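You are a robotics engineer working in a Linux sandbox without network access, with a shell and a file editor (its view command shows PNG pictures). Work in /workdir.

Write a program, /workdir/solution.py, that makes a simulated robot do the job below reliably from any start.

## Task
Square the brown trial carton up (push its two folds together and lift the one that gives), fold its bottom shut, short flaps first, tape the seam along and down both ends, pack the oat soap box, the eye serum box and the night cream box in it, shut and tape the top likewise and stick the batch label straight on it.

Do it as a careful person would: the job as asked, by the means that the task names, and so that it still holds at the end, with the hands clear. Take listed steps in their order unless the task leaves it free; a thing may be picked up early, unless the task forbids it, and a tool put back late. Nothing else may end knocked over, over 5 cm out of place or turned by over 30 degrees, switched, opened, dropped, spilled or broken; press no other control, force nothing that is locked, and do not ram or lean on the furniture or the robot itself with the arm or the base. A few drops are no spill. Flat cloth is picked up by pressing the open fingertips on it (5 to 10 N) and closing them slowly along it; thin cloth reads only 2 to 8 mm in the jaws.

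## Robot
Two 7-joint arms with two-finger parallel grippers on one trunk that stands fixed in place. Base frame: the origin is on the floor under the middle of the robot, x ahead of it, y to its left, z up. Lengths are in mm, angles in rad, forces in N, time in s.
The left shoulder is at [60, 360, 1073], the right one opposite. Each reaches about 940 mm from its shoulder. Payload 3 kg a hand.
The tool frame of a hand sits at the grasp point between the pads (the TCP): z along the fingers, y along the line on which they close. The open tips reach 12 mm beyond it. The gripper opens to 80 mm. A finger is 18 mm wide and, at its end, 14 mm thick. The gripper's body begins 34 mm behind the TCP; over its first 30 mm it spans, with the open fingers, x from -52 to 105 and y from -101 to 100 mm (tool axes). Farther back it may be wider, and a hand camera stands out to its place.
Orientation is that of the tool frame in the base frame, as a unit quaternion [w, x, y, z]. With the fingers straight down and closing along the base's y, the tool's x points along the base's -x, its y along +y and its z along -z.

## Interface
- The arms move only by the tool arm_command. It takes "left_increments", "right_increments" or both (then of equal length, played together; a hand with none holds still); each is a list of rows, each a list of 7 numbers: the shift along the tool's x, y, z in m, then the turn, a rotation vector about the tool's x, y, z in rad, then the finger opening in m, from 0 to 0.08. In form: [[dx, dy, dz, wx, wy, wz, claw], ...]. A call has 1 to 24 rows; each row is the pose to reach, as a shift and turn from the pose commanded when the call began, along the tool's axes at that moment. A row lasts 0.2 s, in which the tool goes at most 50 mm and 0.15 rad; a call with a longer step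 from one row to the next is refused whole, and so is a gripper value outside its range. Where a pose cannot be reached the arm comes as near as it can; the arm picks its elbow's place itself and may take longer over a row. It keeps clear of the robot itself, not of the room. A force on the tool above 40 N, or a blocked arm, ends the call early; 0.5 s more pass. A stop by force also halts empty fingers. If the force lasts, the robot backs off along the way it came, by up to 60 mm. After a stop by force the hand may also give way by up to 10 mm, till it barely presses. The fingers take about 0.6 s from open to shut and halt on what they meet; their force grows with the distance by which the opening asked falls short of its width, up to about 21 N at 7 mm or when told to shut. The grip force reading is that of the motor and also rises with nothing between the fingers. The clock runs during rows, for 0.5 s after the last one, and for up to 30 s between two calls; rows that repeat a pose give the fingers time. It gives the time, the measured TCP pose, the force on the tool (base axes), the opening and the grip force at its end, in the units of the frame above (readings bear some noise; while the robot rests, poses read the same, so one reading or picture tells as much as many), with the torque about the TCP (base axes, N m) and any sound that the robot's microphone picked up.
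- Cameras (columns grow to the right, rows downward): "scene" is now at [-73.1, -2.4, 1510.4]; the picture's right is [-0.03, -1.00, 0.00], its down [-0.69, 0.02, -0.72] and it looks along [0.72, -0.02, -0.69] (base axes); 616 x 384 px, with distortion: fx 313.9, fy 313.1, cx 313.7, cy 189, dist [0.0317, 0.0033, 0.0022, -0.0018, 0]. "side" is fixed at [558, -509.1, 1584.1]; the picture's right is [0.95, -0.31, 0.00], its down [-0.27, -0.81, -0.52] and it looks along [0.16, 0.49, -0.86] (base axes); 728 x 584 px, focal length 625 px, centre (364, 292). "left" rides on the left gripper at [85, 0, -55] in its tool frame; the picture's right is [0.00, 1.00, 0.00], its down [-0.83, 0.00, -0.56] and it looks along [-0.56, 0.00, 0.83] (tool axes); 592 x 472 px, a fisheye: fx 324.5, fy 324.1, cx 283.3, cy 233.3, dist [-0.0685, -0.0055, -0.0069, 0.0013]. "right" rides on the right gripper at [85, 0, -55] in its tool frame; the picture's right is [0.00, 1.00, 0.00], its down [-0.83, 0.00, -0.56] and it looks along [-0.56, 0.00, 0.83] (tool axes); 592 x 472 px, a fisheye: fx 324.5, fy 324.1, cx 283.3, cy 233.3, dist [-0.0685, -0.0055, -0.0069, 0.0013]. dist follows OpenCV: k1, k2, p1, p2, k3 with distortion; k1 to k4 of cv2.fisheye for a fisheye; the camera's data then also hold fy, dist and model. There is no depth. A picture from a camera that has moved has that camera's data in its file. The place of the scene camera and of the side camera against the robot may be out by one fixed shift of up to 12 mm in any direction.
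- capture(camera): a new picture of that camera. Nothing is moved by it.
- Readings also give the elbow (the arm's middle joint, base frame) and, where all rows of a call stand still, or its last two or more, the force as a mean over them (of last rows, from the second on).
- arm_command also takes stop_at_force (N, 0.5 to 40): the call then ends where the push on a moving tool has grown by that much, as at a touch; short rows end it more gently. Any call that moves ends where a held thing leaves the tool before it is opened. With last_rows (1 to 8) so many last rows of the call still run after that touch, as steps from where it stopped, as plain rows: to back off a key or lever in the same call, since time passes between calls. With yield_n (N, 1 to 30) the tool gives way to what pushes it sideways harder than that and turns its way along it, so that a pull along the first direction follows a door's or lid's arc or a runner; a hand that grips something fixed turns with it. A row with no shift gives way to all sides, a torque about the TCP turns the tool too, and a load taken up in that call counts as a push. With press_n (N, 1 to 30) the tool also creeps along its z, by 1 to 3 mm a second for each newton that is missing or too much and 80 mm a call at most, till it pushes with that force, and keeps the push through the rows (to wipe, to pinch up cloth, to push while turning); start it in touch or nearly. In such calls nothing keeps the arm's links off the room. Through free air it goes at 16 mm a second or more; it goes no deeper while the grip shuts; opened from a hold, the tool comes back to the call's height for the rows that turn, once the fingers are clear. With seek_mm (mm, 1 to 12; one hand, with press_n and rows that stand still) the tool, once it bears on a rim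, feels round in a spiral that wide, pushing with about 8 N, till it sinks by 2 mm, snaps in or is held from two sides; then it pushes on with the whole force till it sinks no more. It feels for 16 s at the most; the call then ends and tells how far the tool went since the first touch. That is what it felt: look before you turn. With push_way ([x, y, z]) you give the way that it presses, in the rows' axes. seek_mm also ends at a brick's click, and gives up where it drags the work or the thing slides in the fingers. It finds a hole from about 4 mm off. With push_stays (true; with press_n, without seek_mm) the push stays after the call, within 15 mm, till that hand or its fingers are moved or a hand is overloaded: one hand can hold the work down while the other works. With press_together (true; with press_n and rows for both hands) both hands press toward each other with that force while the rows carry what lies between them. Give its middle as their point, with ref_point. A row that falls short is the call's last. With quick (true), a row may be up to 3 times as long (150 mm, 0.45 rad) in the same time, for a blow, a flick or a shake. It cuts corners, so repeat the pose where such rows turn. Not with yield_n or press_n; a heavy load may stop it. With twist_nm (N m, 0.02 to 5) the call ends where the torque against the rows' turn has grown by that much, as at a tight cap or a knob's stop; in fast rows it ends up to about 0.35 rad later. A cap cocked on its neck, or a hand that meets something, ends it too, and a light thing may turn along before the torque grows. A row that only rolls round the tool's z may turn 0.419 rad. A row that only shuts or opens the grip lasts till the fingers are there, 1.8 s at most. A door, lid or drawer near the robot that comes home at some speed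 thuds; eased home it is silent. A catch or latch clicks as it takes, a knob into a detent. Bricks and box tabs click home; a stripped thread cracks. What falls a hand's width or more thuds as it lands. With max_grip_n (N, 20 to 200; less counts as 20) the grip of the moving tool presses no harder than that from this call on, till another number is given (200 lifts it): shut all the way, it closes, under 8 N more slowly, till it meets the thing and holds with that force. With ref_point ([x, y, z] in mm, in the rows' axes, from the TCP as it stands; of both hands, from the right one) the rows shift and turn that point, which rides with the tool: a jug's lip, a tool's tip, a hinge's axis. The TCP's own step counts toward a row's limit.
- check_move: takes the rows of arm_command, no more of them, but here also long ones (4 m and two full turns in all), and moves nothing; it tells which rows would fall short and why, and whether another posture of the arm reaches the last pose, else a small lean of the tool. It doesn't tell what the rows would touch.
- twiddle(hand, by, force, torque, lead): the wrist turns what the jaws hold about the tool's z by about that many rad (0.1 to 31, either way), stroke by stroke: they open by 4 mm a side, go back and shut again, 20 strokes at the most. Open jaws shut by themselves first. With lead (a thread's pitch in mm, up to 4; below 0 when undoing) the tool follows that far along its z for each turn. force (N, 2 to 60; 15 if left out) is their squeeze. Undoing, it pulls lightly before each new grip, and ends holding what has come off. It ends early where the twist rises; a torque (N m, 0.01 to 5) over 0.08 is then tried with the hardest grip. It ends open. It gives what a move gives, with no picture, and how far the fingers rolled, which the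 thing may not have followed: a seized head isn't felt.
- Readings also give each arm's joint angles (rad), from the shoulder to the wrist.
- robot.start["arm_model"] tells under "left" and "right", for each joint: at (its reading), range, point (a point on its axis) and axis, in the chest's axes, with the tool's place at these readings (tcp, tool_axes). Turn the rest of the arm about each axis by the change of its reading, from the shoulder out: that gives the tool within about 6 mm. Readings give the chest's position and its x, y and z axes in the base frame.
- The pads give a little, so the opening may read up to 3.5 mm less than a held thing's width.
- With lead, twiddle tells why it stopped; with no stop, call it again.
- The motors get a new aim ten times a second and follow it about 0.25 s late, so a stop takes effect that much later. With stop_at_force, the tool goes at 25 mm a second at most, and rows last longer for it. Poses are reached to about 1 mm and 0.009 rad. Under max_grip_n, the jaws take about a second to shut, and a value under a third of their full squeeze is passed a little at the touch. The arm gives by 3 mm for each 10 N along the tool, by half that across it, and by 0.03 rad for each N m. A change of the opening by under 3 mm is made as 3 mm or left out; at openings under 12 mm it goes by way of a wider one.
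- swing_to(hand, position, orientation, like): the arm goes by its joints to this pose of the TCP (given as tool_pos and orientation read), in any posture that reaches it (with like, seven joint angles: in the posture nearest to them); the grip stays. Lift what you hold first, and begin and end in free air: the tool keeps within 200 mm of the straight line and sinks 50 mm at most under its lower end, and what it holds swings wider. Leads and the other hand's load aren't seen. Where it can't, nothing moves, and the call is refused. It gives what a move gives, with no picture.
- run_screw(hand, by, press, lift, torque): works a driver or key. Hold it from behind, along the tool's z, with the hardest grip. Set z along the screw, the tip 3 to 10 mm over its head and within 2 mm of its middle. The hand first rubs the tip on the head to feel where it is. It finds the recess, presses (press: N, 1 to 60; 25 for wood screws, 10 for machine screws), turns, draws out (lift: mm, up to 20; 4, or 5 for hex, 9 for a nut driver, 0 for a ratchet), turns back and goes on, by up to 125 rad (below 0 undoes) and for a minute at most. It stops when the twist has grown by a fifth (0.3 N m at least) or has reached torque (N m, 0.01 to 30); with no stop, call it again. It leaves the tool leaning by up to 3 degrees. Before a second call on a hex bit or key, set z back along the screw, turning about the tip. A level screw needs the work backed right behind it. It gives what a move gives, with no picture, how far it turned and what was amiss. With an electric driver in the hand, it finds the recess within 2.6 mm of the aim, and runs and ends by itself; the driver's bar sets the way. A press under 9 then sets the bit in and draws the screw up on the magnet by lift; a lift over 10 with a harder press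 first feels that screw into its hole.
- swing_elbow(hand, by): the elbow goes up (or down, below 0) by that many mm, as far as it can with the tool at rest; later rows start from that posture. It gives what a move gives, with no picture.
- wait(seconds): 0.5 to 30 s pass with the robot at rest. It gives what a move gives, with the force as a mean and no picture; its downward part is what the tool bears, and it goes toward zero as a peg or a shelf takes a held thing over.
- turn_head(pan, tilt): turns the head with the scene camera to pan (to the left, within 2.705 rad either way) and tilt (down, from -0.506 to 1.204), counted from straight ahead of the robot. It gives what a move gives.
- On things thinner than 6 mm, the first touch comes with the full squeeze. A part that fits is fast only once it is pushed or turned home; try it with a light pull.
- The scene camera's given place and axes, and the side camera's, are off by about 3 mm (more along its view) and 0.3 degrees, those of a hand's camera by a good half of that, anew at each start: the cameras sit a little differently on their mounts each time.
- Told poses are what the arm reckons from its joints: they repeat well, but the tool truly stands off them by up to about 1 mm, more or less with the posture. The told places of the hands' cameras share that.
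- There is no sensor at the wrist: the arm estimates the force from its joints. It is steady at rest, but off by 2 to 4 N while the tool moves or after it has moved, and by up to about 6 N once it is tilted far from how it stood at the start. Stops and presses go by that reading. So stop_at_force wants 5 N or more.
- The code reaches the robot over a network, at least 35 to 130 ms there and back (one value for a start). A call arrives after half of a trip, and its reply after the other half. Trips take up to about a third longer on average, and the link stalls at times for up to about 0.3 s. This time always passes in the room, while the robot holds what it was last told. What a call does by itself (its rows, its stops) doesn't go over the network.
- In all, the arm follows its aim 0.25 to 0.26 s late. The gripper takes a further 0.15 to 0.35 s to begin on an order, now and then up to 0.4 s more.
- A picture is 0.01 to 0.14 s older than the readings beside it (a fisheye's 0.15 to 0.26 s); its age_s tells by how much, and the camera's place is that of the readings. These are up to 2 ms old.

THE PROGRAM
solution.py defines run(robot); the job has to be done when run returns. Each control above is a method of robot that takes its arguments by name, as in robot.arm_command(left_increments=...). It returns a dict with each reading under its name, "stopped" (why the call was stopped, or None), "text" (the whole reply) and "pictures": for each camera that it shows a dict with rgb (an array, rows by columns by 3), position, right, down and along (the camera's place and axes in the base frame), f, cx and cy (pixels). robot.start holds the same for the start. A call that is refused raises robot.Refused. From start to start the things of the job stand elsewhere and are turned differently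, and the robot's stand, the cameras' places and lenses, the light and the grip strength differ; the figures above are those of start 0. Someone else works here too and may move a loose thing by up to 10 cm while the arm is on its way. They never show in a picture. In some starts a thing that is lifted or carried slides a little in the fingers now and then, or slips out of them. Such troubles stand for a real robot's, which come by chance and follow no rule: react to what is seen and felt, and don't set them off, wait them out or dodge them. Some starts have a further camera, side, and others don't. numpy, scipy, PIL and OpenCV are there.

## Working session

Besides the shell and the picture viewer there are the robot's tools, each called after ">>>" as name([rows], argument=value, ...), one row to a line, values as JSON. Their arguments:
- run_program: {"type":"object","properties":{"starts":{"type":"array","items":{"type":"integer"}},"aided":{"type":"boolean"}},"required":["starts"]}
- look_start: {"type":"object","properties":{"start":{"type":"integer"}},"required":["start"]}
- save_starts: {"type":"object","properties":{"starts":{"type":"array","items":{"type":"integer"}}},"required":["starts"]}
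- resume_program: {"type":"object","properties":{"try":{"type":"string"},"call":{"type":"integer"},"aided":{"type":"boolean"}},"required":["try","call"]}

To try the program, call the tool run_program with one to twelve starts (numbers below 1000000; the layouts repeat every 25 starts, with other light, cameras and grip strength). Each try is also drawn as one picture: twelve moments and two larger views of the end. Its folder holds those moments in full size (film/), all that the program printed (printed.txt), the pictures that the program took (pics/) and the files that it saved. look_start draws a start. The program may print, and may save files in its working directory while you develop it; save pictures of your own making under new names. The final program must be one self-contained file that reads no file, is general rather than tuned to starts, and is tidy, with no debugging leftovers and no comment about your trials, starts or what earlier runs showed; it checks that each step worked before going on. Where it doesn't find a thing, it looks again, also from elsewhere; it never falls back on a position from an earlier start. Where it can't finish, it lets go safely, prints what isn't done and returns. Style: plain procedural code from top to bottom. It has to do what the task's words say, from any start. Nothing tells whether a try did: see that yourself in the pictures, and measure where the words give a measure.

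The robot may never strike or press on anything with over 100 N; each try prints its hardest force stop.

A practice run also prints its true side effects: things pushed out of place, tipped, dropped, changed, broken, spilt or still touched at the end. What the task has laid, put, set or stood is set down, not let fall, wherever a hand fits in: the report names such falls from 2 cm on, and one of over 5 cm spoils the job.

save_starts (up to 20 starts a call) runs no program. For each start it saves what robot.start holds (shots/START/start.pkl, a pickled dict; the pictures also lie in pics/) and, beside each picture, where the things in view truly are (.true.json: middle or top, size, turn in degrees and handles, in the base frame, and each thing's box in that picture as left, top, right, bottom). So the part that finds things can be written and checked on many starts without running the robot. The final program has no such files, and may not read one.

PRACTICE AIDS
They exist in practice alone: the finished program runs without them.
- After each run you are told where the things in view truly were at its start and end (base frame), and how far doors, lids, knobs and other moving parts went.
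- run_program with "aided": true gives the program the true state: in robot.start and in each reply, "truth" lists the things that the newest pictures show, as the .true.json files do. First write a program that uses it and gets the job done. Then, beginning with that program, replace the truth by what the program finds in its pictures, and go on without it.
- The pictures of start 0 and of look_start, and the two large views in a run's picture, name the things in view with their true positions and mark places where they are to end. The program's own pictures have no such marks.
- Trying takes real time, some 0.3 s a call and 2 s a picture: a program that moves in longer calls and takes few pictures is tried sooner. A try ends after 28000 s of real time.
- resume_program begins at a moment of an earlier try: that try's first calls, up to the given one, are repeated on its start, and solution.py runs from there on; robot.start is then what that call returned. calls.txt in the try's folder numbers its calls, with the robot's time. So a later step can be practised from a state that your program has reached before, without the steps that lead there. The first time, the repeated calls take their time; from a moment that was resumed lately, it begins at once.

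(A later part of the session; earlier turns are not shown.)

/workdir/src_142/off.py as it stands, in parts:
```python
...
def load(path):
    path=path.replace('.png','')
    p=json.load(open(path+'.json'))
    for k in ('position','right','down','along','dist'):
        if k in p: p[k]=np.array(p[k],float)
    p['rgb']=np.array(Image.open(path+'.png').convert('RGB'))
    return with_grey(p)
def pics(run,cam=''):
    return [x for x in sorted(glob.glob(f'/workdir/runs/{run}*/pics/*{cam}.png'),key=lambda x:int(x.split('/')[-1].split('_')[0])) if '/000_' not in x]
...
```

>>> run_program(starts=[731,732,733,734,735,736,737,738,739,740,741,742], aided=false)

```text
start 731: the program ran to its end; ended at 557 s after 302 calls; force stops 0; side effects: none; picture: runs/142_start731/film.png
truly, at the start (base frame, mm): brown trial carton middle [649.0, 132.0, 732.0], turned -83.0 degrees; oat soap box middle [705.0, -218.0, 745.0], turned 170.0 degrees; brown trial carton inside top [604.0, 127.0, 808.0], turned -83.0 degrees; eye serum box middle [660.0, -355.0, 747.0], turned 44.0 degrees; night cream box middle [872.0, -130.0, 750.0], turned 46.0 degrees; batch label middle [710.0, 342.0, 805.0], turned -87.0 degrees; brown trial carton back bottom flap middle [578.0, -27.0, 741.0], turned to 0.0 degrees (shut 90.0, open 0.0); brown trial carton back wall middle [666.0, -17.0, 741.0], turned to 178.0 degrees (shut 90.0, open 0.0); label feeder middle [736.0, 343.0, 767.0], turned -87.0 degrees; brown trial carton back top flap middle [754.0, -7.0, 741.0], turned to 0.0 degrees (shut 90.0, open 0.0); brown trial carton left wall middle [645.0, 167.0, 738.0], turned to 2.0 degrees (shut 90.0, open 0.0); brown trial carton left bottom flap middle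 [560.0, 157.0, 738.0], turned to 0.0 degrees (shut 90.0, open 0.0); brown trial carton front bottom flap middle [560.0, 122.0, 732.0], turned to 0.0 degrees (shut 90.0, open 0.0); brown trial carton left top flap middle [729.0, 177.0, 738.0], turned to 0.0 degrees (shut 90.0, open 0.0); brown trial carton front top flap middle [737.0, 142.0, 732.0], turned to 0.0 degrees (shut 90.0, open 0.0); blue tape gun middle [764.0, 519.0, 759.0], turned 10.0 degrees
truly, at the end (base frame, mm): brown trial carton middle [723.0, -15.0, 732.0], turned -94.0 degrees; oat soap box middle [627.0, -457.0, 745.0], turned 170.0 degrees; brown trial carton inside top [678.0, -12.0, 808.0], turned -94.0 degrees; eye serum box middle [830.0, -458.0, 747.0], turned -7.0 degrees; night cream box middle [721.0, -458.0, 750.0], turned -8.0 degrees; batch label middle [710.0, 342.0, 805.0], turned -87.0 degrees; label feeder middle [736.0, 343.0, 767.0], turned -87.0 degrees; brown trial carton right bottom flap middle [627.0, -188.0, 763.0], turned to -0.9 degrees (shut 90.0, open 0.0); brown trial carton back bottom flap middle [626.0, -145.0, 798.0], turned to 1.1 degrees (shut 90.0, open 0.0); blue tape gun middle [764.0, 519.0, 759.0], turned 10.0 degrees; brown trial carton right wall middle [712.0, -194.0, 764.0], turned to 24.9 degrees (shut 90.0, open 0.0); brown trial carton back wall middle [714.0, -151.0, 799.0], turned to 155.1 degrees (shut 90.0, open 0.0)
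truly, parts that move: brown trial carton back bottom flap turns from 90 (shut) to 0 (open) degrees: 0 at the start, 0 to 1.1 on the way, 1.1 at the end; brown trial carton back wall turns from 90 (shut) to 0 (open) degrees: 178 at the start, 111.2 to 178 on the way, 155.1 at the end; brown trial carton back top flap turns from 90 (shut) to 0 (open) degrees: 0 at the start, 0 to 0.1 on the way, 0.1 at the end; brown trial carton left wall turns from 90 (shut) to 0 (open) degrees: 2 at the start, 2 to 68.8 on the way, 24.9 at the end; brown trial carton left bottom flap turns from 90 (shut) to 0 (open) degrees: 0 at the start, 0 to 0.3 on the way, 0.3 at the end; brown trial carton front bottom flap turns from 90 (shut) to 0 (open) degrees: 0 at the start, 0 to 1.1 on the way, 1.1 at the end; brown trial carton left top flap turns from 90 (shut) to 0 (open) degrees: 0 at the start, 0 to 0 on the way, 0 at the end; brown trial carton front top flap turns from 90 (shut) to 0 (open) degrees: 0 at the start, 0 to 1.2 on the way, 1.2 at the end
Stopped: the carton does not stand as it should. Not done: turn it bottom up, open out its bottom, fold the bottom shut, tape the bottom, slide the carton clear, turn it on its side, turn it upright, open out its top, pack the oat soap box, pack the night cream box, pack the eye serum box, fold the top shut, tape the top, slide the carton clear, lay the label on, press the label down, put the tape gun back, take the hands clear.

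start 732: the program ran to its end; ended at 1512 s after 656 calls; force stops 0; side effects: none; picture: runs/142_start732/film.png
truly, at the start (base frame, mm): brown trial carton middle [714.0, 208.0, 732.0], turned -89.0 degrees; oat soap box middle [626.0, -235.0, 745.0], turned -31.0 degrees; brown trial carton inside top [669.0, 207.0, 808.0], turned -89.0 degrees; eye serum box middle [840.0, -171.0, 747.0], turned -99.0 degrees; night cream box middle [629.0, -118.0, 750.0], turned -146.0 degrees; batch label middle [713.0, 453.0, 805.0], turned -94.0 degrees; brown trial carton left bottom flap middle [628.0, 241.0, 738.0], turned to 0.0 degrees (shut 90.0, open 0.0); brown trial carton front bottom flap middle [625.0, 206.0, 732.0], turned to 0.0 degrees (shut 90.0, open 0.0); brown trial carton left wall middle [713.0, 243.0, 738.0], turned to 2.0 degrees (shut 90.0, open 0.0); label feeder middle [739.0, 451.0, 767.0], turned -94.0 degrees; brown trial carton back bottom flap middle [628.0, 56.0, 741.0], turned to 0.0 degrees (shut 90.0, open 0.0); brown trial carton left top flap middle [798.0, 245.0, 738.0], turned to 0.0 degrees (shut 90.0, open 0.0); brown trial carton right bottom flap middle [633.0, 21.0, 734.0], turned to -0.0 degrees (shut 90.0, open 0.0); brown trial carton front top flap middle [803.0, 210.0, 732.0], turned to 0.0 degrees (shut 90.0, open 0.0); brown trial carton back wall middle [717.0, 59.0, 741.0], turned to 178.0 degrees (shut 90.0, open 0.0)
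truly, at the end (base frame, mm): brown trial carton middle [784.0, 1.0, 782.0], turned -91.0 degrees; oat soap box middle [675.0, -1.0, 748.0], turned 180.0 degrees; brown trial carton inside top [707.0, 2.0, 738.0], turned -91.0 degrees; eye serum box middle [687.0, 0.0, 786.0], turned 1.0 degrees; night cream box middle [753.0, 0.0, 753.0], turned -179.0 degrees; batch label middle [674.0, 7.0, 835.0], turned 180.0 degrees; label feeder middle [739.0, 451.0, 767.0], turned -94.0 degrees
truly, parts that move: brown trial carton left bottom flap turns from 90 (shut) to 0 (open) degrees: 0 at the start, 0 to 151.6 on the way, 89.7 at the end; brown trial carton front bottom flap turns from 90 (shut) to 0 (open) degrees: 0 at the start, -75.8 to 90.3 on the way, 90 at the end; brown trial carton left wall turns from 90 (shut) to 0 (open) degrees: 2 at the start, 2 to 135 on the way, 88.8 at the end; brown trial carton back bottom flap turns from 90 (shut) to 0 (open) degrees: 0 at the start, -74.4 to 90.3 on the way, 90 at the end; brown trial carton left top flap turns from 90 (shut) to 0 (open) degrees: 0 at the start, 0 to 148.9 on the way, 89.9 at the end; brown trial carton right bottom flap turns from 90 (shut) to 0 (open) degrees: -0 at the start, -0 to 152.1 on the way, 89.7 at the end; brown trial carton front top flap turns from 90 (shut) to 0 (open) degrees: 0 at the start, -74.2 to 90.3 on the way, 90.3 at the end; brown trial carton back wall turns from 90 (shut) to 0 (open) degrees: 178 at the start, 45 to 178 on the way, 91.2 at the end
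The carton is packed, taped and labelled.

start 733: the program ran to its end; ended at 1526 s after 670 calls; force stops 0; side effects: none; picture: runs/142_start733/film.png
truly, at the start (base frame, mm): oat soap box middle [692.0, -361.0, 745.0], turned 23.0 degrees; brown trial carton inside top [690.0, 155.0, 808.0], turned -90.0 degrees; eye serum box middle [720.0, -165.0, 747.0], turned 89.0 degrees; night cream box middle [816.0, -144.0, 750.0], turned 92.0 degrees; batch label middle [675.0, 365.0, 805.0], turned -90.0 degrees; brown trial carton right bottom flap middle [650.0, -30.0, 734.0], turned to -0.0 degrees (shut 90.0, open 0.0); brown trial carton back bottom flap middle [646.0, 5.0, 741.0], turned to 0.0 degrees (shut 90.0, open 0.0); brown trial carton left bottom flap middle [650.0, 190.0, 738.0], turned to 0.0 degrees (shut 90.0, open 0.0); brown trial carton back wall middle [735.0, 5.0, 741.0], turned to 178.0 degrees (shut 90.0, open 0.0); label feeder middle [701.0, 365.0, 767.0], turned -90.0 degrees; brown trial carton front bottom flap middle [646.0, 155.0, 732.0], turned to 0.0 degrees (shut 90.0, open 0.0); brown trial carton left wall middle [735.0, 190.0, 738.0], turned to 2.0 degrees (shut 90.0, open 0.0); brown trial carton back top flap middle [824.0, 5.0, 741.0], turned to 0.0 degrees (shut 90.0, open 0.0)
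truly, at the end (base frame, mm): brown trial carton middle [783.0, 0.0, 782.0], turned -91.0 degrees; oat soap box middle [675.0, 0.0, 748.0], turned -180.0 degrees; brown trial carton inside top [706.0, 0.0, 738.0], turned -91.0 degrees; eye serum box middle [686.0, 0.0, 786.0], turned -179.0 degrees; night cream box middle [750.0, 0.0, 754.0], turned 0.0 degrees; batch label middle [673.0, 4.0, 835.0], turned 180.0 degrees; label feeder middle [701.0, 365.0, 767.0], turned -90.0 degrees; blue tape gun middle [763.0, 526.0, 759.0], turned 11.0 degrees
truly, parts that move: brown trial carton right bottom flap turns from 90 (shut) to 0 (open) degrees: -0 at the start, -0 to 150.3 on the way, 89.7 at the end; brown trial carton back bottom flap turns from 90 (shut) to 0 (open) degrees: 0 at the start, -73.7 to 90.3 on the way, 90 at the end; brown trial carton left bottom flap turns from 90 (shut) to 0 (open) degrees: 0 at the start, 0 to 150.2 on the way, 89.7 at the end; brown trial carton back wall turns from 90 (shut) to 0 (open) degrees: 178 at the start, 45 to 178 on the way, 90.9 at the end; brown trial carton front bottom flap turns from 90 (shut) to 0 (open) degrees: 0 at the start, -76.5 to 90.3 on the way, 90 at the end; brown trial carton left wall turns from 90 (shut) to 0 (open) degrees: 2 at the start, 2 to 135 on the way, 89.1 at the end; brown trial carton back top flap turns from 90 (shut) to 0 (open) degrees: 0 at the start, -75.4 to 90.3 on the way, 90.2 at the end; brown trial carton right wall turns from 90 (shut) to 0 (open) degrees: 2 at the start, 2 to 135 on the way, 89.1 at the end
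The carton is packed, taped and labelled.

start 734: the program ran to its end; ended at 1628 s after 730 calls; force stops 0; side effects: none; picture: runs/142_start734/film.png
truly, at the start (base frame, mm): brown trial carton middle [682.0, 62.0, 732.0], turned -86.0 degrees; oat soap box middle [732.0, -362.0, 745.0], turned 148.0 degrees; brown trial carton inside top [638.0, 59.0, 808.0], turned -86.0 degrees; eye serum box middle [864.0, -295.0, 747.0], turned 161.0 degrees; night cream box middle [681.0, -265.0, 750.0], turned -44.0 degrees; batch label middle [720.0, 308.0, 805.0], turned -101.0 degrees; brown trial carton left bottom flap middle [595.0, 91.0, 738.0], turned to 0.0 degrees (shut 90.0, open 0.0); brown trial carton front bottom flap middle [594.0, 55.0, 732.0], turned to 0.0 degrees (shut 90.0, open 0.0); brown trial carton left wall middle [680.0, 97.0, 738.0], turned to 2.0 degrees (shut 90.0, open 0.0); label feeder middle [745.0, 303.0, 767.0], turned -101.0 degrees; brown trial carton back bottom flap middle [605.0, -94.0, 741.0], turned to 0.0 degrees (shut 90.0, open 0.0); brown trial carton left top flap middle [764.0, 103.0, 738.0], turned to 0.0 degrees (shut 90.0, open 0.0); brown trial carton back wall middle [693.0, -88.0, 741.0], turned to 178.0 degrees (shut 90.0, open 0.0); brown trial carton front top flap middle [771.0, 69.0, 732.0], turned to 0.0 degrees (shut 90.0, open 0.0); brown trial carton back top flap middle [782.0, -81.0, 741.0], turned to 0.0 degrees (shut 90.0, open 0.0)
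truly, at the end (base frame, mm): brown trial carton middle [784.0, -31.0, 782.0], turned -91.0 degrees; oat soap box middle [680.0, -31.0, 748.0], turned -179.0 degrees; brown trial carton inside top [707.0, -29.0, 738.0], turned -91.0 degrees; eye serum box middle [685.0, -31.0, 786.0], turned 0.0 degrees; night cream box middle [752.0, -30.0, 753.0], turned -89.0 degrees; batch label middle [677.0, -30.0, 835.0], turned 179.0 degrees; label feeder middle [745.0, 303.0, 767.0], turned -101.0 degrees
truly, parts that move: brown trial carton left bottom flap turns from 90 (shut) to 0 (open) degrees: 0 at the start, 0 to 150.7 on the way, 89.7 at the end; brown trial carton front bottom flap turns from 90 (shut) to 0 (open) degrees: 0 at the start, -75.7 to 90.3 on the way, 90 at the end; brown trial carton left wall turns from 90 (shut) to 0 (open) degrees: 2 at the start, 2 to 135 on the way, 88.6 at the end; brown trial carton back bottom flap turns from 90 (shut) to 0 (open) degrees: 0 at the start, -74.8 to 90.3 on the way, 90 at the end; brown trial carton left top flap turns from 90 (shut) to 0 (open) degrees: 0 at the start, 0 to 150.3 on the way, 89.9 at the end; brown trial carton back wall turns from 90 (shut) to 0 (open) degrees: 178 at the start, 45 to 178 on the way, 91.4 at the end; brown trial carton front top flap turns from 90 (shut) to 0 (open) degrees: 0 at the start, -74.3 to 90.3 on the way, 90.2 at the end; brown trial carton back top flap turns from 90 (shut) to 0 (open) degrees: 0 at the start, -75.2 to 90.3 on the way, 90.2 at the end
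The carton is packed, taped and labelled.

start 735: the program ran to its end; ended at 1525 s after 684 calls; force stops 0; side effects: none; picture: runs/142_start735/film.png
truly, at the start (base frame, mm): brown trial carton middle [735.0, 255.0, 732.0], turned -90.0 degrees; oat soap box middle [820.0, -60.0, 745.0], turned -92.0 degrees; brown trial carton inside top [690.0, 255.0, 808.0], turned -90.0 degrees; eye serum box middle [759.0, -195.0, 747.0], turned -42.0 degrees; night cream box middle [643.0, -265.0, 750.0], turned -14.0 degrees; batch label middle [675.0, 465.0, 805.0], turned -90.0 degrees; brown trial carton left bottom flap middle [650.0, 290.0, 738.0], turned to 0.0 degrees (shut 90.0, open 0.0); brown trial carton front bottom flap middle [646.0, 255.0, 732.0], turned to 0.0 degrees (shut 90.0, open 0.0); label feeder middle [701.0, 465.0, 767.0], turned -90.0 degrees; brown trial carton left wall middle [735.0, 290.0, 738.0], turned to 2.0 degrees (shut 90.0, open 0.0); brown trial carton back bottom flap middle [646.0, 105.0, 741.0], turned to 0.0 degrees (shut 90.0, open 0.0); brown trial carton right bottom flap middle [650.0, 70.0, 734.0], turned to -0.0 degrees (shut 90.0, open 0.0); brown trial carton right wall middle [735.0, 70.0, 734.0], turned to 2.0 degrees (shut 90.0, open 0.0); brown trial carton back wall middle [735.0, 105.0, 741.0], turned to 178.0 degrees (shut 90.0, open 0.0); brown trial carton left top flap middle [820.0, 290.0, 738.0], turned to 0.0 degrees (shut 90.0, open 0.0); brown trial carton front top flap middle [824.0, 255.0, 732.0], turned to 0.0 degrees (shut 90.0, open 0.0)
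truly, at the end (base frame, mm): brown trial carton middle [783.0, 0.0, 782.0], turned -91.0 degrees; oat soap box middle [677.0, 1.0, 748.0], turned 0.0 degrees; brown trial carton inside top [706.0, 2.0, 738.0], turned -91.0 degrees; eye serum box middle [688.0, 1.0, 786.0], turned -180.0 degrees; night cream box middle [751.0, 2.0, 753.0], turned -89.0 degrees; batch label middle [673.0, 3.0, 835.0], turned 179.0 degrees; label feeder middle [701.0, 465.0, 767.0], turned -90.0 degrees
truly, parts that move: brown trial carton left bottom flap turns from 90 (shut) to 0 (open) degrees: 0 at the start, 0 to 149.8 on the way, 89.7 at the end; brown trial carton front bottom flap turns from 90 (shut) to 0 (open) degrees: 0 at the start, -76.7 to 90.3 on the way, 90 at the end; brown trial carton left wall turns from 90 (shut) to 0 (open) degrees: 2 at the start, 2 to 135 on the way, 88.8 at the end; brown trial carton back bottom flap turns from 90 (shut) to 0 (open) degrees: 0 at the start, -75.3 to 90.3 on the way, 90 at the end; brown trial carton right bottom flap turns from 90 (shut) to 0 (open) degrees: -0 at the start, -0 to 153.5 on the way, 89.7 at the end; brown trial carton right wall turns from 90 (shut) to 0 (open) degrees: 2 at the start, 2 to 135 on the way, 88.8 at the end; brown trial carton back wall turns from 90 (shut) to 0 (open) degrees: 178 at the start, 45 to 178 on the way, 91.2 at the end; brown trial carton left top flap turns from 90 (shut) to 0 (open) degrees: 0 at the start, 0 to 150.1 on the way, 89.9 at the end
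The carton is packed, taped and labelled.

start 736: the program ran to its end; ended at 1652 s after 725 calls; force stops 0; side effects: none; picture: runs/142_start736/film.png
truly, at the start (base frame, mm): brown trial carton middle [735.0, 305.0, 732.0], turned -90.0 degrees; oat soap box middle [692.0, -212.0, 745.0], turned 38.0 degrees; brown trial carton inside top [690.0, 305.0, 808.0], turned -90.0 degrees; eye serum box middle [817.0, -70.0, 747.0], turned 119.0 degrees; night cream box middle [639.0, -77.0, 750.0], turned 87.0 degrees; batch label middle [675.0, 515.0, 805.0], turned -90.0 degrees; brown trial carton left bottom flap middle [650.0, 340.0, 738.0], turned to 0.0 degrees (shut 90.0, open 0.0); brown trial carton front bottom flap middle [646.0, 305.0, 732.0], turned to 0.0 degrees (shut 90.0, open 0.0); label feeder middle [701.0, 515.0, 767.0], turned -90.0 degrees; brown trial carton right bottom flap middle [650.0, 120.0, 734.0], turned to -0.0 degrees (shut 90.0, open 0.0); brown trial carton left wall middle [735.0, 340.0, 738.0], turned to 2.0 degrees (shut 90.0, open 0.0); brown trial carton right wall middle [735.0, 120.0, 734.0], turned to 2.0 degrees (shut 90.0, open 0.0); brown trial carton back bottom flap middle [646.0, 155.0, 741.0], turned to 0.0 degrees (shut 90.0, open 0.0); brown trial carton back wall middle [735.0, 155.0, 741.0], turned to 178.0 degrees (shut 90.0, open 0.0); brown trial carton right top flap middle [820.0, 120.0, 734.0], turned to -0.0 degrees (shut 90.0, open 0.0); brown trial carton back top flap middle [824.0, 155.0, 741.0], turned to 0.0 degrees (shut 90.0, open 0.0)
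truly, at the end (base frame, mm): brown trial carton middle [784.0, 30.0, 782.0], turned -92.0 degrees; oat soap box middle [676.0, 31.0, 748.0], turned -180.0 degrees; brown trial carton inside top [708.0, 33.0, 738.0], turned -92.0 degrees; eye serum box middle [688.0, 31.0, 786.0], turned 180.0 degrees; night cream box middle [752.0, 31.0, 753.0], turned 0.0 degrees; batch label middle [675.0, 34.0, 835.0], turned 179.0 degrees; label feeder middle [701.0, 515.0, 767.0], turned -90.0 degrees
truly, parts that move: brown trial carton left bottom flap turns from 90 (shut) to 0 (open) degrees: 0 at the start, 0 to 149.2 on the way, 89.7 at the end; brown trial carton front bottom flap turns from 90 (shut) to 0 (open) degrees: 0 at the start, -75.6 to 90.3 on the way, 90 at the end; brown trial carton right bottom flap turns from 90 (shut) to 0 (open) degrees: -0 at the start, -0 to 153.7 on the way, 89.7 at the end; brown trial carton left wall turns from 90 (shut) to 0 (open) degrees: 2 at the start, 2 to 135 on the way, 87.6 at the end; brown trial carton right wall turns from 90 (shut) to 0 (open) degrees: 2 at the start, 2 to 135 on the way, 87.6 at the end; brown trial carton back bottom flap turns from 90 (shut) to 0 (open) degrees: 0 at the start, -74.5 to 90.3 on the way, 90 at the end; brown trial carton back wall turns from 90 (shut) to 0 (open) degrees: 178 at the start, 45 to 178 on the way, 92.4 at the end; brown trial carton right top flap turns from 90 (shut) to 0 (open) degrees: -0 at the start, -0 to 151.4 on the way, 90 at the end
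The carton is packed, taped and labelled.

start 737: the program ran to its end; ended at 1528 s after 675 calls; force stops 0; side effects: none; picture: runs/142_start737/film.png
truly, at the start (base frame, mm): oat soap box middle [674.0, -72.0, 745.0], turned 146.0 degrees; brown trial carton inside top [679.0, 267.0, 808.0], turned -100.0 degrees; eye serum box middle [587.0, -73.0, 747.0], turned -93.0 degrees; night cream box middle [644.0, -243.0, 750.0], turned -134.0 degrees; batch label middle [757.0, 458.0, 805.0], turned -93.0 degrees; brown trial carton left bottom flap middle [645.0, 309.0, 738.0], turned to 0.0 degrees (shut 90.0, open 0.0); brown trial carton front bottom flap middle [635.0, 275.0, 732.0], turned to 0.0 degrees (shut 90.0, open 0.0); brown trial carton right bottom flap middle [606.0, 93.0, 734.0], turned to -0.0 degrees (shut 90.0, open 0.0); brown trial carton back bottom flap middle [608.0, 128.0, 741.0], turned to 0.0 degrees (shut 90.0, open 0.0); brown trial carton right wall middle [689.0, 77.0, 734.0], turned to 2.0 degrees (shut 90.0, open 0.0); brown trial carton left wall middle [729.0, 294.0, 738.0], turned to 2.0 degrees (shut 90.0, open 0.0); brown trial carton back wall middle [696.0, 112.0, 741.0], turned to 178.0 degrees (shut 90.0, open 0.0); brown trial carton right top flap middle [773.0, 62.0, 734.0], turned to -0.0 degrees (shut 90.0, open 0.0); label feeder middle [783.0, 456.0, 767.0], turned -93.0 degrees; brown trial carton back top flap middle [783.0, 96.0, 741.0], turned to 0.0 degrees (shut 90.0, open 0.0); brown trial carton left top flap middle [812.0, 279.0, 738.0], turned to 0.0 degrees (shut 90.0, open 0.0)
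truly, at the end (base frame, mm): brown trial carton middle [783.0, 0.0, 782.0], turned -92.0 degrees; oat soap box middle [673.0, 0.0, 748.0], turned 180.0 degrees; brown trial carton inside top [707.0, 3.0, 738.0], turned -92.0 degrees; eye serum box middle [686.0, 0.0, 786.0], turned 0.0 degrees; night cream box middle [750.0, -1.0, 753.0], turned -180.0 degrees; batch label middle [675.0, -1.0, 835.0], turned 179.0 degrees; label feeder middle [783.0, 456.0, 767.0], turned -93.0 degrees
truly, parts that move: brown trial carton left bottom flap turns from 90 (shut) to 0 (open) degrees: 0 at the start, 0 to 148.8 on the way, 89.7 at the end; brown trial carton front bottom flap turns from 90 (shut) to 0 (open) degrees: 0 at the start, -76.8 to 90.3 on the way, 90 at the end; brown trial carton right bottom flap turns from 90 (shut) to 0 (open) degrees: -0 at the start, -0 to 153.5 on the way, 89.7 at the end; brown trial carton back bottom flap turns from 90 (shut) to 0 (open) degrees: 0 at the start, -74.5 to 90.3 on the way, 90 at the end; brown trial carton right wall turns from 90 (shut) to 0 (open) degrees: 2 at the start, 2 to 135 on the way, 87.9 at the end; brown trial carton left wall turns from 90 (shut) to 0 (open) degrees: 2 at the start, 2 to 135 on the way, 87.9 at the end; brown trial carton back wall turns from 90 (shut) to 0 (open) degrees: 178 at the start, 45 to 178 on the way, 92.1 at the end; brown trial carton right top flap turns from 90 (shut) to 0 (open) degrees: -0 at the start, -0 to 152.7 on the way, 89.9 at the end
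The carton is packed, taped and labelled.

start 738: the program ran to its end; ended at 1517 s after 673 calls; force stops 0; side effects: none; picture: runs/142_start738/film.png
truly, at the start (base frame, mm): oat soap box middle [745.0, -102.0, 745.0], turned 95.0 degrees; brown trial carton inside top [721.0, 295.0, 808.0], turned -98.0 degrees; eye serum box middle [662.0, -113.0, 747.0], turned -67.0 degrees; night cream box middle [671.0, -235.0, 750.0], turned 131.0 degrees; batch label middle [747.0, 501.0, 805.0], turned -80.0 degrees; brown trial carton right bottom flap middle [655.0, 118.0, 734.0], turned to -0.0 degrees (shut 90.0, open 0.0); brown trial carton left bottom flap middle [686.0, 336.0, 738.0], turned to 0.0 degrees (shut 90.0, open 0.0); brown trial carton back bottom flap middle [656.0, 153.0, 741.0], turned to 0.0 degrees (shut 90.0, open 0.0); brown trial carton front bottom flap middle [677.0, 301.0, 732.0], turned to 0.0 degrees (shut 90.0, open 0.0); brown trial carton right wall middle [739.0, 106.0, 734.0], turned to 2.0 degrees (shut 90.0, open 0.0); brown trial carton back wall middle [744.0, 141.0, 741.0], turned to 178.0 degrees (shut 90.0, open 0.0); brown trial carton left wall middle [770.0, 324.0, 738.0], turned to 2.0 degrees (shut 90.0, open 0.0); label feeder middle [772.0, 505.0, 767.0], turned -80.0 degrees
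truly, at the end (base frame, mm): brown trial carton middle [784.0, 20.0, 782.0], turned -92.0 degrees; oat soap box middle [678.0, 21.0, 748.0], turned -180.0 degrees; brown trial carton inside top [708.0, 23.0, 738.0], turned -92.0 degrees; eye serum box middle [688.0, 21.0, 786.0], turned -179.0 degrees; night cream box middle [750.0, 22.0, 754.0], turned 91.0 degrees; batch label middle [679.0, 23.0, 835.0], turned 179.0 degrees; label feeder middle [772.0, 505.0, 767.0], turned -80.0 degrees
truly, parts that move: brown trial carton right bottom flap turns from 90 (shut) to 0 (open) degrees: -0 at the start, -0 to 153.3 on the way, 89.7 at the end; brown trial carton left bottom flap turns from 90 (shut) to 0 (open) degrees: 0 at the start, 0 to 149.3 on the way, 89.7 at the end; brown trial carton back bottom flap turns from 90 (shut) to 0 (open) degrees: 0 at the start, -74.8 to 90.3 on the way, 90 at the end; brown trial carton front bottom flap turns from 90 (shut) to 0 (open) degrees: 0 at the start, -75.7 to 90.3 on the way, 90 at the end; brown trial carton right wall turns from 90 (shut) to 0 (open) degrees: 2 at the start, 2 to 135 on the way, 88.2 at the end; brown trial carton back wall turns from 90 (shut) to 0 (open) degrees: 178 at the start, 45 to 178 on the way, 91.8 at the end; brown trial carton left wall turns from 90 (shut) to 0 (open) degrees: 2 at the start, 2 to 135 on the way, 88.2 at the end; brown trial carton right top flap turns from 90 (shut) to 0 (open) degrees: -0 at the start, -0 to 150.8 on the way, 89.9 at the end
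The carton is packed, taped and labelled.

start 739: the program ran to its end; ended at 1496 s after 658 calls; force stops 0; side effects: none; picture: runs/142_start739/film.png
truly, at the start (base frame, mm): brown trial carton middle [699.0, 92.0, 732.0], turned -84.0 degrees; oat soap box middle [766.0, -399.0, 745.0], turned -45.0 degrees; brown trial carton inside top [655.0, 87.0, 808.0], turned -84.0 degrees; eye serum box middle [888.0, -243.0, 747.0], turned 36.0 degrees; night cream box middle [671.0, -263.0, 750.0], turned -152.0 degrees; batch label middle [713.0, 311.0, 805.0], turned -93.0 degrees; label feeder middle [739.0, 310.0, 767.0], turned -93.0 degrees; brown trial carton back bottom flap middle [627.0, -66.0, 741.0], turned to 0.0 degrees (shut 90.0, open 0.0); brown trial carton left bottom flap middle [611.0, 118.0, 738.0], turned to 0.0 degrees (shut 90.0, open 0.0); brown trial carton left wall middle [696.0, 127.0, 738.0], turned to 2.0 degrees (shut 90.0, open 0.0); brown trial carton back wall middle [715.0, -57.0, 741.0], turned to 178.0 degrees (shut 90.0, open 0.0); brown trial carton front bottom flap middle [611.0, 83.0, 732.0], turned to 0.0 degrees (shut 90.0, open 0.0); brown trial carton left top flap middle [780.0, 136.0, 738.0], turned to 0.0 degrees (shut 90.0, open 0.0); brown trial carton front top flap middle [788.0, 101.0, 732.0], turned to 0.0 degrees (shut 90.0, open 0.0); brown trial carton back top flap middle [803.0, -48.0, 741.0], turned to 0.0 degrees (shut 90.0, open 0.0); blue tape gun middle [814.0, 469.0, 759.0], turned 10.0 degrees
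truly, at the end (base frame, mm): brown trial carton middle [783.0, -31.0, 782.0], turned -91.0 degrees; oat soap box middle [677.0, -30.0, 748.0], turned -180.0 degrees; brown trial carton inside top [706.0, -29.0, 738.0], turned -91.0 degrees; eye serum box middle [688.0, -30.0, 786.0], turned -180.0 degrees; night cream box middle [750.0, -30.0, 754.0], turned -180.0 degrees; batch label middle [674.0, -28.0, 835.0], turned 179.0 degrees; label feeder middle [739.0, 310.0, 767.0], turned -93.0 degrees
truly, parts that move: brown trial carton back bottom flap turns from 90 (shut) to 0 (open) degrees: 0 at the start, -74.9 to 90.3 on the way, 90 at the end; brown trial carton left bottom flap turns from 90 (shut) to 0 (open) degrees: 0 at the start, 0 to 150.4 on the way, 89.7 at the end; brown trial carton left wall turns from 90 (shut) to 0 (open) degrees: 2 at the start, 2 to 135 on the way, 88.9 at the end; brown trial carton back wall turns from 90 (shut) to 0 (open) degrees: 178 at the start, 45 to 178 on the way, 91.1 at the end; brown trial carton front bottom flap turns from 90 (shut) to 0 (open) degrees: 0 at the start, -75.5 to 90.3 on the way, 90 at the end; brown trial carton left top flap turns from 90 (shut) to 0 (open) degrees: 0 at the start, 0 to 153 on the way, 89.9 at the end; brown trial carton front top flap turns from 90 (shut) to 0 (open) degrees: 0 at the start, -75.1 to 90.3 on the way, 90.2 at the end; brown trial carton back top flap turns from 90 (shut) to 0 (open) degrees: 0 at the start, -74.5 to 90.3 on the way, 90.2 at the end
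The carton is packed, taped and labelled.

start 740: the program ran to its end; ended at 1606 s after 714 calls; force stops 0; side effects: none; picture: runs/142_start740/film.png
truly, at the start (base frame, mm): brown trial carton middle [735.0, 105.0, 732.0], turned -90.0 degrees; oat soap box middle [674.0, -360.0, 745.0], turned 79.0 degrees; brown trial carton inside top [690.0, 105.0, 808.0], turned -90.0 degrees; eye serum box middle [793.0, -276.0, 747.0], turned 153.0 degrees; night cream box middle [590.0, -219.0, 750.0], turned -57.0 degrees; batch label middle [675.0, 315.0, 805.0], turned -90.0 degrees; brown trial carton right bottom flap middle [650.0, -80.0, 734.0], turned to -0.0 degrees (shut 90.0, open 0.0); brown trial carton back bottom flap middle [646.0, -45.0, 741.0], turned to 0.0 degrees (shut 90.0, open 0.0); brown trial carton left bottom flap middle [650.0, 140.0, 738.0], turned to 0.0 degrees (shut 90.0, open 0.0); label feeder middle [701.0, 315.0, 767.0], turned -90.0 degrees; brown trial carton front bottom flap middle [646.0, 105.0, 732.0], turned to 0.0 degrees (shut 90.0, open 0.0); brown trial carton back wall middle [735.0, -45.0, 741.0], turned to 178.0 degrees (shut 90.0, open 0.0); brown trial carton left wall middle [735.0, 140.0, 738.0], turned to 2.0 degrees (shut 90.0, open 0.0); brown trial carton back top flap middle [824.0, -45.0, 741.0], turned to 0.0 degrees (shut 90.0, open 0.0); brown trial carton left top flap middle [820.0, 140.0, 738.0], turned to 0.0 degrees (shut 90.0, open 0.0); brown trial carton front top flap middle [824.0, 105.0, 732.0], turned to 0.0 degrees (shut 90.0, open 0.0)
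truly, at the end (base frame, mm): brown trial carton middle [783.0, -28.0, 782.0], turned -91.0 degrees; oat soap box middle [672.0, -29.0, 748.0], turned 0.0 degrees; brown trial carton inside top [706.0, -27.0, 738.0], turned -91.0 degrees; eye serum box middle [686.0, -28.0, 786.0], turned 0.0 degrees; night cream box middle [752.0, -28.0, 753.0], turned -90.0 degrees; batch label middle [673.0, -25.0, 835.0], turned 179.0 degrees; label feeder middle [701.0, 315.0, 767.0], turned -90.0 degrees; blue tape gun middle [761.0, 479.0, 759.0], turned 10.0 degrees
truly, parts that move: brown trial carton right bottom flap turns from 90 (shut) to 0 (open) degrees: -0 at the start, -0 to 152.7 on the way, 89.7 at the end; brown trial carton back bottom flap turns from 90 (shut) to 0 (open) degrees: 0 at the start, -75.2 to 90.3 on the way, 90 at the end; brown trial carton left bottom flap turns from 90 (shut) to 0 (open) degrees: 0 at the start, 0 to 151.5 on the way, 89.7 at the end; brown trial carton front bottom flap turns from 90 (shut) to 0 (open) degrees: 0 at the start, -76 to 90.3 on the way, 90 at the end; brown trial carton back wall turns from 90 (shut) to 0 (open) degrees: 178 at the start, 45 to 178 on the way, 91 at the end; brown trial carton left wall turns from 90 (shut) to 0 (open) degrees: 2 at the start, 2 to 135 on the way, 89 at the end; brown trial carton back top flap turns from 90 (shut) to 0 (open) degrees: 0 at the start, -75.5 to 90.3 on the way, 90.2 at the end; brown trial carton left top flap turns from 90 (shut) to 0 (open) degrees: 0 at the start, 0 to 150 on the way, 89.9 at the end
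The carton is packed, taped and labelled.

start 741: the program ran to its end; ended at 1505 s after 668 calls; force stops 0; side effects: none; picture: runs/142_start741/film.png
truly, at the start (base frame, mm): oat soap box middle [608.0, -355.0, 745.0], turned 178.0 degrees; brown trial carton inside top [690.0, 155.0, 808.0], turned -90.0 degrees; eye serum box middle [777.0, -164.0, 747.0], turned -48.0 degrees; night cream box middle [655.0, -265.0, 750.0], turned -57.0 degrees; batch label middle [675.0, 365.0, 805.0], turned -90.0 degrees; brown trial carton right bottom flap middle [650.0, -30.0, 734.0], turned to -0.0 degrees (shut 90.0, open 0.0); brown trial carton left bottom flap middle [650.0, 190.0, 738.0], turned to 0.0 degrees (shut 90.0, open 0.0); label feeder middle [701.0, 365.0, 767.0], turned -90.0 degrees; brown trial carton back bottom flap middle [646.0, 5.0, 741.0], turned to 0.0 degrees (shut 90.0, open 0.0); brown trial carton front bottom flap middle [646.0, 155.0, 732.0], turned to 0.0 degrees (shut 90.0, open 0.0); brown trial carton left wall middle [735.0, 190.0, 738.0], turned to 2.0 degrees (shut 90.0, open 0.0); brown trial carton back wall middle [735.0, 5.0, 741.0], turned to 178.0 degrees (shut 90.0, open 0.0); brown trial carton left top flap middle [820.0, 190.0, 738.0], turned to 0.0 degrees (shut 90.0, open 0.0); brown trial carton back top flap middle [824.0, 5.0, 741.0], turned to 0.0 degrees (shut 90.0, open 0.0); brown trial carton front top flap middle [824.0, 155.0, 732.0], turned to 0.0 degrees (shut 90.0, open 0.0); blue tape gun middle [764.0, 519.0, 759.0], turned 10.0 degrees
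truly, at the end (base frame, mm): brown trial carton middle [783.0, 0.0, 782.0], turned -90.0 degrees; oat soap box middle [677.0, -1.0, 748.0], turned 0.0 degrees; brown trial carton inside top [707.0, 0.0, 738.0], turned -90.0 degrees; eye serum box middle [687.0, 0.0, 786.0], turned 0.0 degrees; night cream box middle [752.0, 0.0, 753.0], turned -90.0 degrees; batch label middle [675.0, 1.0, 835.0], turned 180.0 degrees; label feeder middle [701.0, 365.0, 767.0], turned -90.0 degrees; blue tape gun middle [762.0, 527.0, 759.0], turned 10.0 degrees
truly, parts that move: brown trial carton right bottom flap turns from 90 (shut) to 0 (open) degrees: -0 at the start, -0 to 155.5 on the way, 89.7 at the end; brown trial carton left bottom flap turns from 90 (shut) to 0 (open) degrees: 0 at the start, 0 to 149.2 on the way, 89.7 at the end; brown trial carton back bottom flap turns from 90 (shut) to 0 (open) degrees: 0 at the start, -74.1 to 90.4 on the way, 90 at the end; brown trial carton front bottom flap turns from 90 (shut) to 0 (open) degrees: 0 at the start, -75.7 to 90.4 on the way, 90 at the end; brown trial carton left wall turns from 90 (shut) to 0 (open) degrees: 2 at the start, 2 to 135 on the way, 89.7 at the end; brown trial carton back wall turns from 90 (shut) to 0 (open) degrees: 178 at the start, 45 to 178 on the way, 90.3 at the end; brown trial carton left top flap turns from 90 (shut) to 0 (open) degrees: 0 at the start, 0 to 152.1 on the way, 90 at the end; brown trial carton back top flap turns from 90 (shut) to 0 (open) degrees: 0 at the start, -75.2 to 90.3 on the way, 90.2 at the end
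The carton is packed, taped and labelled.

start 742: the program ran to its end; ended at 1495 s after 661 calls; force stops 0; side effects: none; picture: runs/142_start742/film.png
truly, at the start (base frame, mm): brown trial carton middle [721.0, 196.0, 732.0], turned -95.0 degrees; oat soap box middle [672.0, -334.0, 745.0], turned -108.0 degrees; brown trial carton inside top [677.0, 201.0, 808.0], turned -95.0 degrees; eye serum box middle [762.0, -128.0, 747.0], turned 15.0 degrees; night cream box middle [761.0, -213.0, 750.0], turned 150.0 degrees; batch label middle [685.0, 405.0, 805.0], turned -96.0 degrees; brown trial carton back bottom flap middle [619.0, 56.0, 741.0], turned to 0.0 degrees (shut 90.0, open 0.0); brown trial carton left bottom flap middle [640.0, 239.0, 738.0], turned to 0.0 degrees (shut 90.0, open 0.0); brown trial carton front bottom flap middle [633.0, 205.0, 732.0], turned to 0.0 degrees (shut 90.0, open 0.0); brown trial carton back wall middle [707.0, 47.0, 741.0], turned to 178.0 degrees (shut 90.0, open 0.0); label feeder middle [711.0, 403.0, 767.0], turned -96.0 degrees; brown trial carton left wall middle [725.0, 231.0, 738.0], turned to 2.0 degrees (shut 90.0, open 0.0)
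truly, at the end (base frame, mm): brown trial carton middle [784.0, 1.0, 782.0], turned -91.0 degrees; brown trial carton inside top [707.0, 2.0, 738.0], turned -91.0 degrees; eye serum box middle [688.0, 0.0, 786.0], turned 180.0 degrees; night cream box middle [752.0, -1.0, 753.0], turned 90.0 degrees; batch label middle [673.0, 2.0, 835.0], turned 179.0 degrees; label feeder middle [711.0, 403.0, 767.0], turned -96.0 degrees; blue tape gun middle [762.0, 575.0, 759.0], turned 10.0 degrees
truly, parts that move: brown trial carton back bottom flap turns from 90 (shut) to 0 (open) degrees: 0 at the start, -75.2 to 90.4 on the way, 90 at the end; brown trial carton left bottom flap turns from 90 (shut) to 0 (open) degrees: 0 at the start, 0 to 151.2 on the way, 89.7 at the end; brown trial carton front bottom flap turns from 90 (shut) to 0 (open) degrees: 0 at the start, -75.9 to 90.3 on the way, 90 at the end; brown trial carton back wall turns from 90 (shut) to 0 (open) degrees: 178 at the start, 45 to 178 on the way, 91 at the end; brown trial carton left wall turns from 90 (shut) to 0 (open) degrees: 2 at the start, 2 to 135 on the way, 89 at the end; brown trial carton back top flap turns from 90 (shut) to 0 (open) degrees: 0 at the start, -75.3 to 90.3 on the way, 90.2 at the end; brown trial carton right wall turns from 90 (shut) to 0 (open) degrees: 2 at the start, 2 to 92.5 on the way, 89 at the end; brown trial carton right bottom flap turns from 90 (shut) to 0 (open) degrees: -0 at the start, -0 to 155.3 on the way, 89.7 at the end
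The carton is packed, taped and labelled.
```

View /workdir/runs/142_start731/film.png

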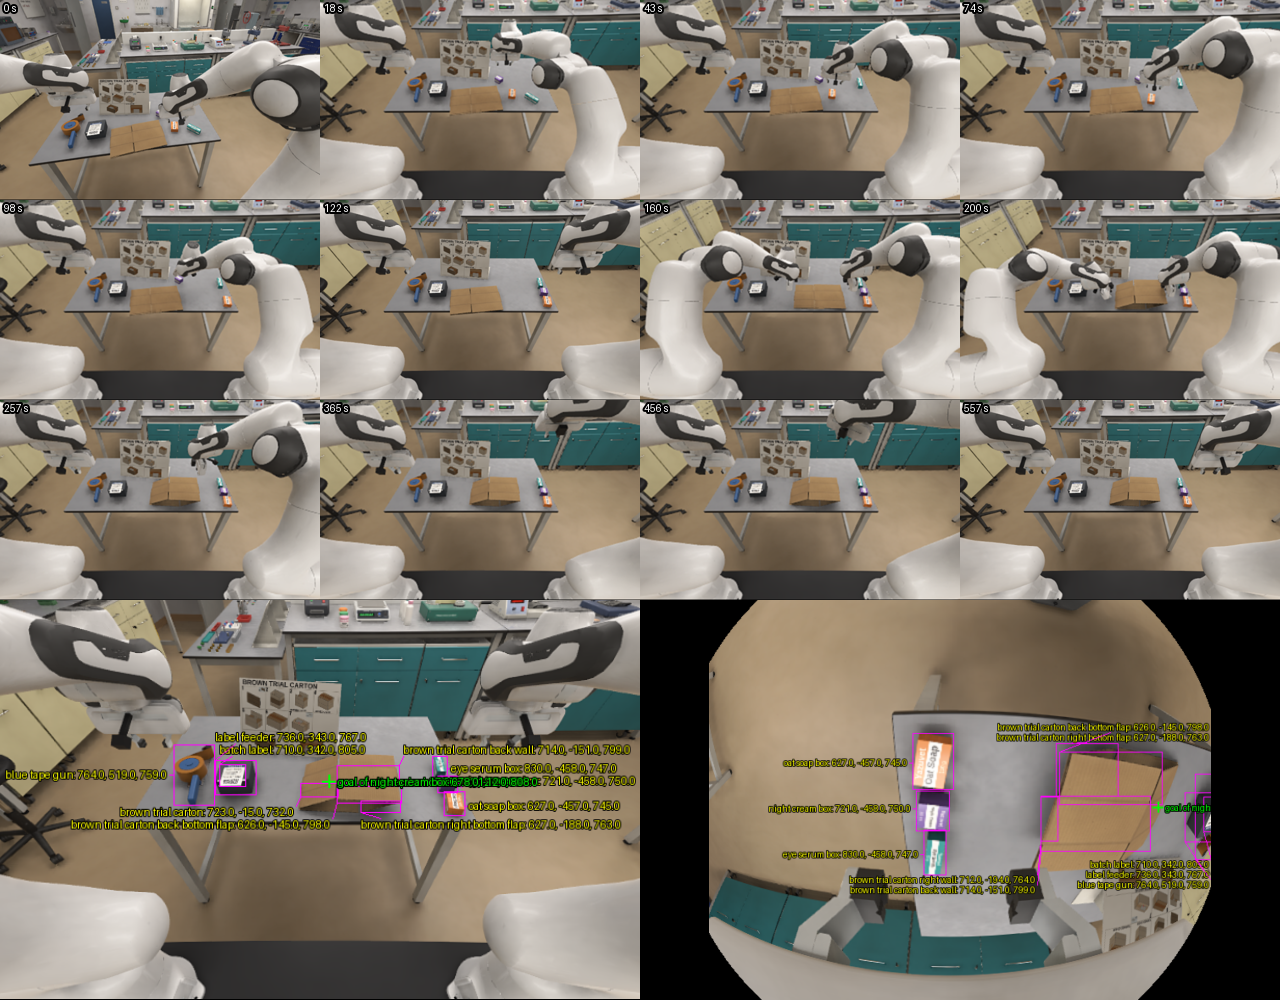

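```bash
cd /workdir/src; sed -n 55,175p ../runs/142_start731/calls.txt | awk '{printf "%s %s %s; ",$1,$2,substr($4,1,3)}'; python3 - <<'E'
exec(open('/workdir/src/off.py').read())
print()
for f in pics('142_start731')[:24]:
    print(f[-14:],np.round(json.load(open(f[:-4]+'.json'))['position']), end='; ')
E
```

```text
55 82.5 arm; 56 83.9 arm; 57 87.4 arm; 58 89.2 arm; 59 90.4 arm; 60 91.9 arm; 61 93.0 wai; 62 93.0 cap; 63 97.0 arm; 64 98.0 wai; 65 98.1 cap; 66 100.1 arm; 67 103.1 arm; 68 104.8 arm; 69 106.2 arm; 70 110.5 arm; 71 111.5 arm; 72 112.7 arm; 73 114.3 arm; 74 115.3 wai; 75 115.4 cap; 76 118.1 arm; 77 119.0 swi; 78 120.7 arm; 79 121.5 swi; 80 121.5 cap; 81 125.0 arm; 82 126.0 wai; 83 126.1 cap; 84 131.0 arm; 85 132.4 arm; 86 134.1 arm; 87 136.1 arm; 88 140.9 arm; 89 142.2 arm; 90 147.4 arm; 91 148.4 swi; 92 153.5 arm; 93 154.6 wai; 94 154.6 cap; 95 159.6 arm; 96 160.6 arm; 97 163.3 arm; 98 165.0 arm; 99 167.7 arm; 100 169.6 arm; 101 171.3 arm; 102 173.5 arm; 103 175.6 arm; 104 178.8 arm; 105 182.1 arm; 106 184.3 arm; 107 186.4 arm; 108 189.2 arm; 109 193.7 wai; 110 197.7 arm; 111 198.6 arm; 112 199.7 arm; 113 205.1 arm; 114 205.8 arm; 115 207.8 arm; 116 209.3 arm; 117 210.4 arm; 118 215.8 arm; 119 220.3 arm; 120 221.3 arm; 121 222.3 arm; 122 223.4 arm; 123 224.5 arm; 124 225.4 arm; 125 226.4 arm; 126 227.3 arm; 127 228.3 arm; 128 229.2 arm; 129 239.8 wai; 130 243.1 arm; 131 245.5 arm; 132 246.6 arm; 133 252.1 arm; 134 256.9 swi; 135 261.9 arm; 136 262.9 wai; 137 263.0 cap; 138 265.1 arm; 139 266.8 arm; 140 267.6 arm; 141 269.3 arm; 142 274.7 arm; 143 276.4 arm; 144 277.2 swi; 145 278.5 swi; 146 281.0 arm; 147 282.1 wai; 148 282.1 cap; 149 284.9 arm; 150 286.0 wai; 151 286.0 cap; 152 287.8 arm; 153 288.9 wai; 154 288.9 cap; 155 292.1 arm; 156 292.9 swi; 157 294.7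 arm; 158 295.4 swi; 159 300.8 arm; 160 302.7 arm; 161 303.8 wai; 162 303.8 cap; 163 308.8 arm; 164 313.9 arm; 165 315.9 arm; 166 317.6 arm; 167 318.7 arm; 168 322.9 arm; 169 324.0 arm; 170 325.0 arm; 171 325.9 arm; 172 326.9 arm; 173 327.8 arm; 174 328.9 arm; 175 329.9 arm; 
/006_scene.png [ -75.   -0. 1507.]; /009_right.png [ 613. -210.  996.]; /013_right.png [ 579. -352.  996.]; /017_right.png [ 730. -149.  996.]; /020_right.png [ 604. -420.  921.]; /033_right.png [ 746. -450.  919.]; /037_right.png [ 625. -205.  916.]; /050_right.png [ 547. -445.  915.]; /053_right.png [ 546. -460.  996.]; /057_scene.png [ -75.   -0. 1507.]; /060_right.png [ 562. -198. 1066.]; /064_right.png [ 573. -190.  917.]; /077_right.png [ 546. -445.  917.]; /081_right.png [ 762. -211.  887.]; /093_right.png [ 575. -438.  905.]; /099_scene.png [ -75.   -0. 1507.]; s/102_left.png [ 550.  118. 1115.]; s/116_left.png [ 577.  -61. 1115.]; /168_right.png [ 700. -249. 1301.]; /180_right.png [ 545. -461.  996.]; /183_right.png [ 748. -462.  996.]; /186_right.png [ 640. -461.  996.]; /195_right.png [ 692. -327. 1301.]; /224_right.png [ 688. -339. 1301.]; 
```

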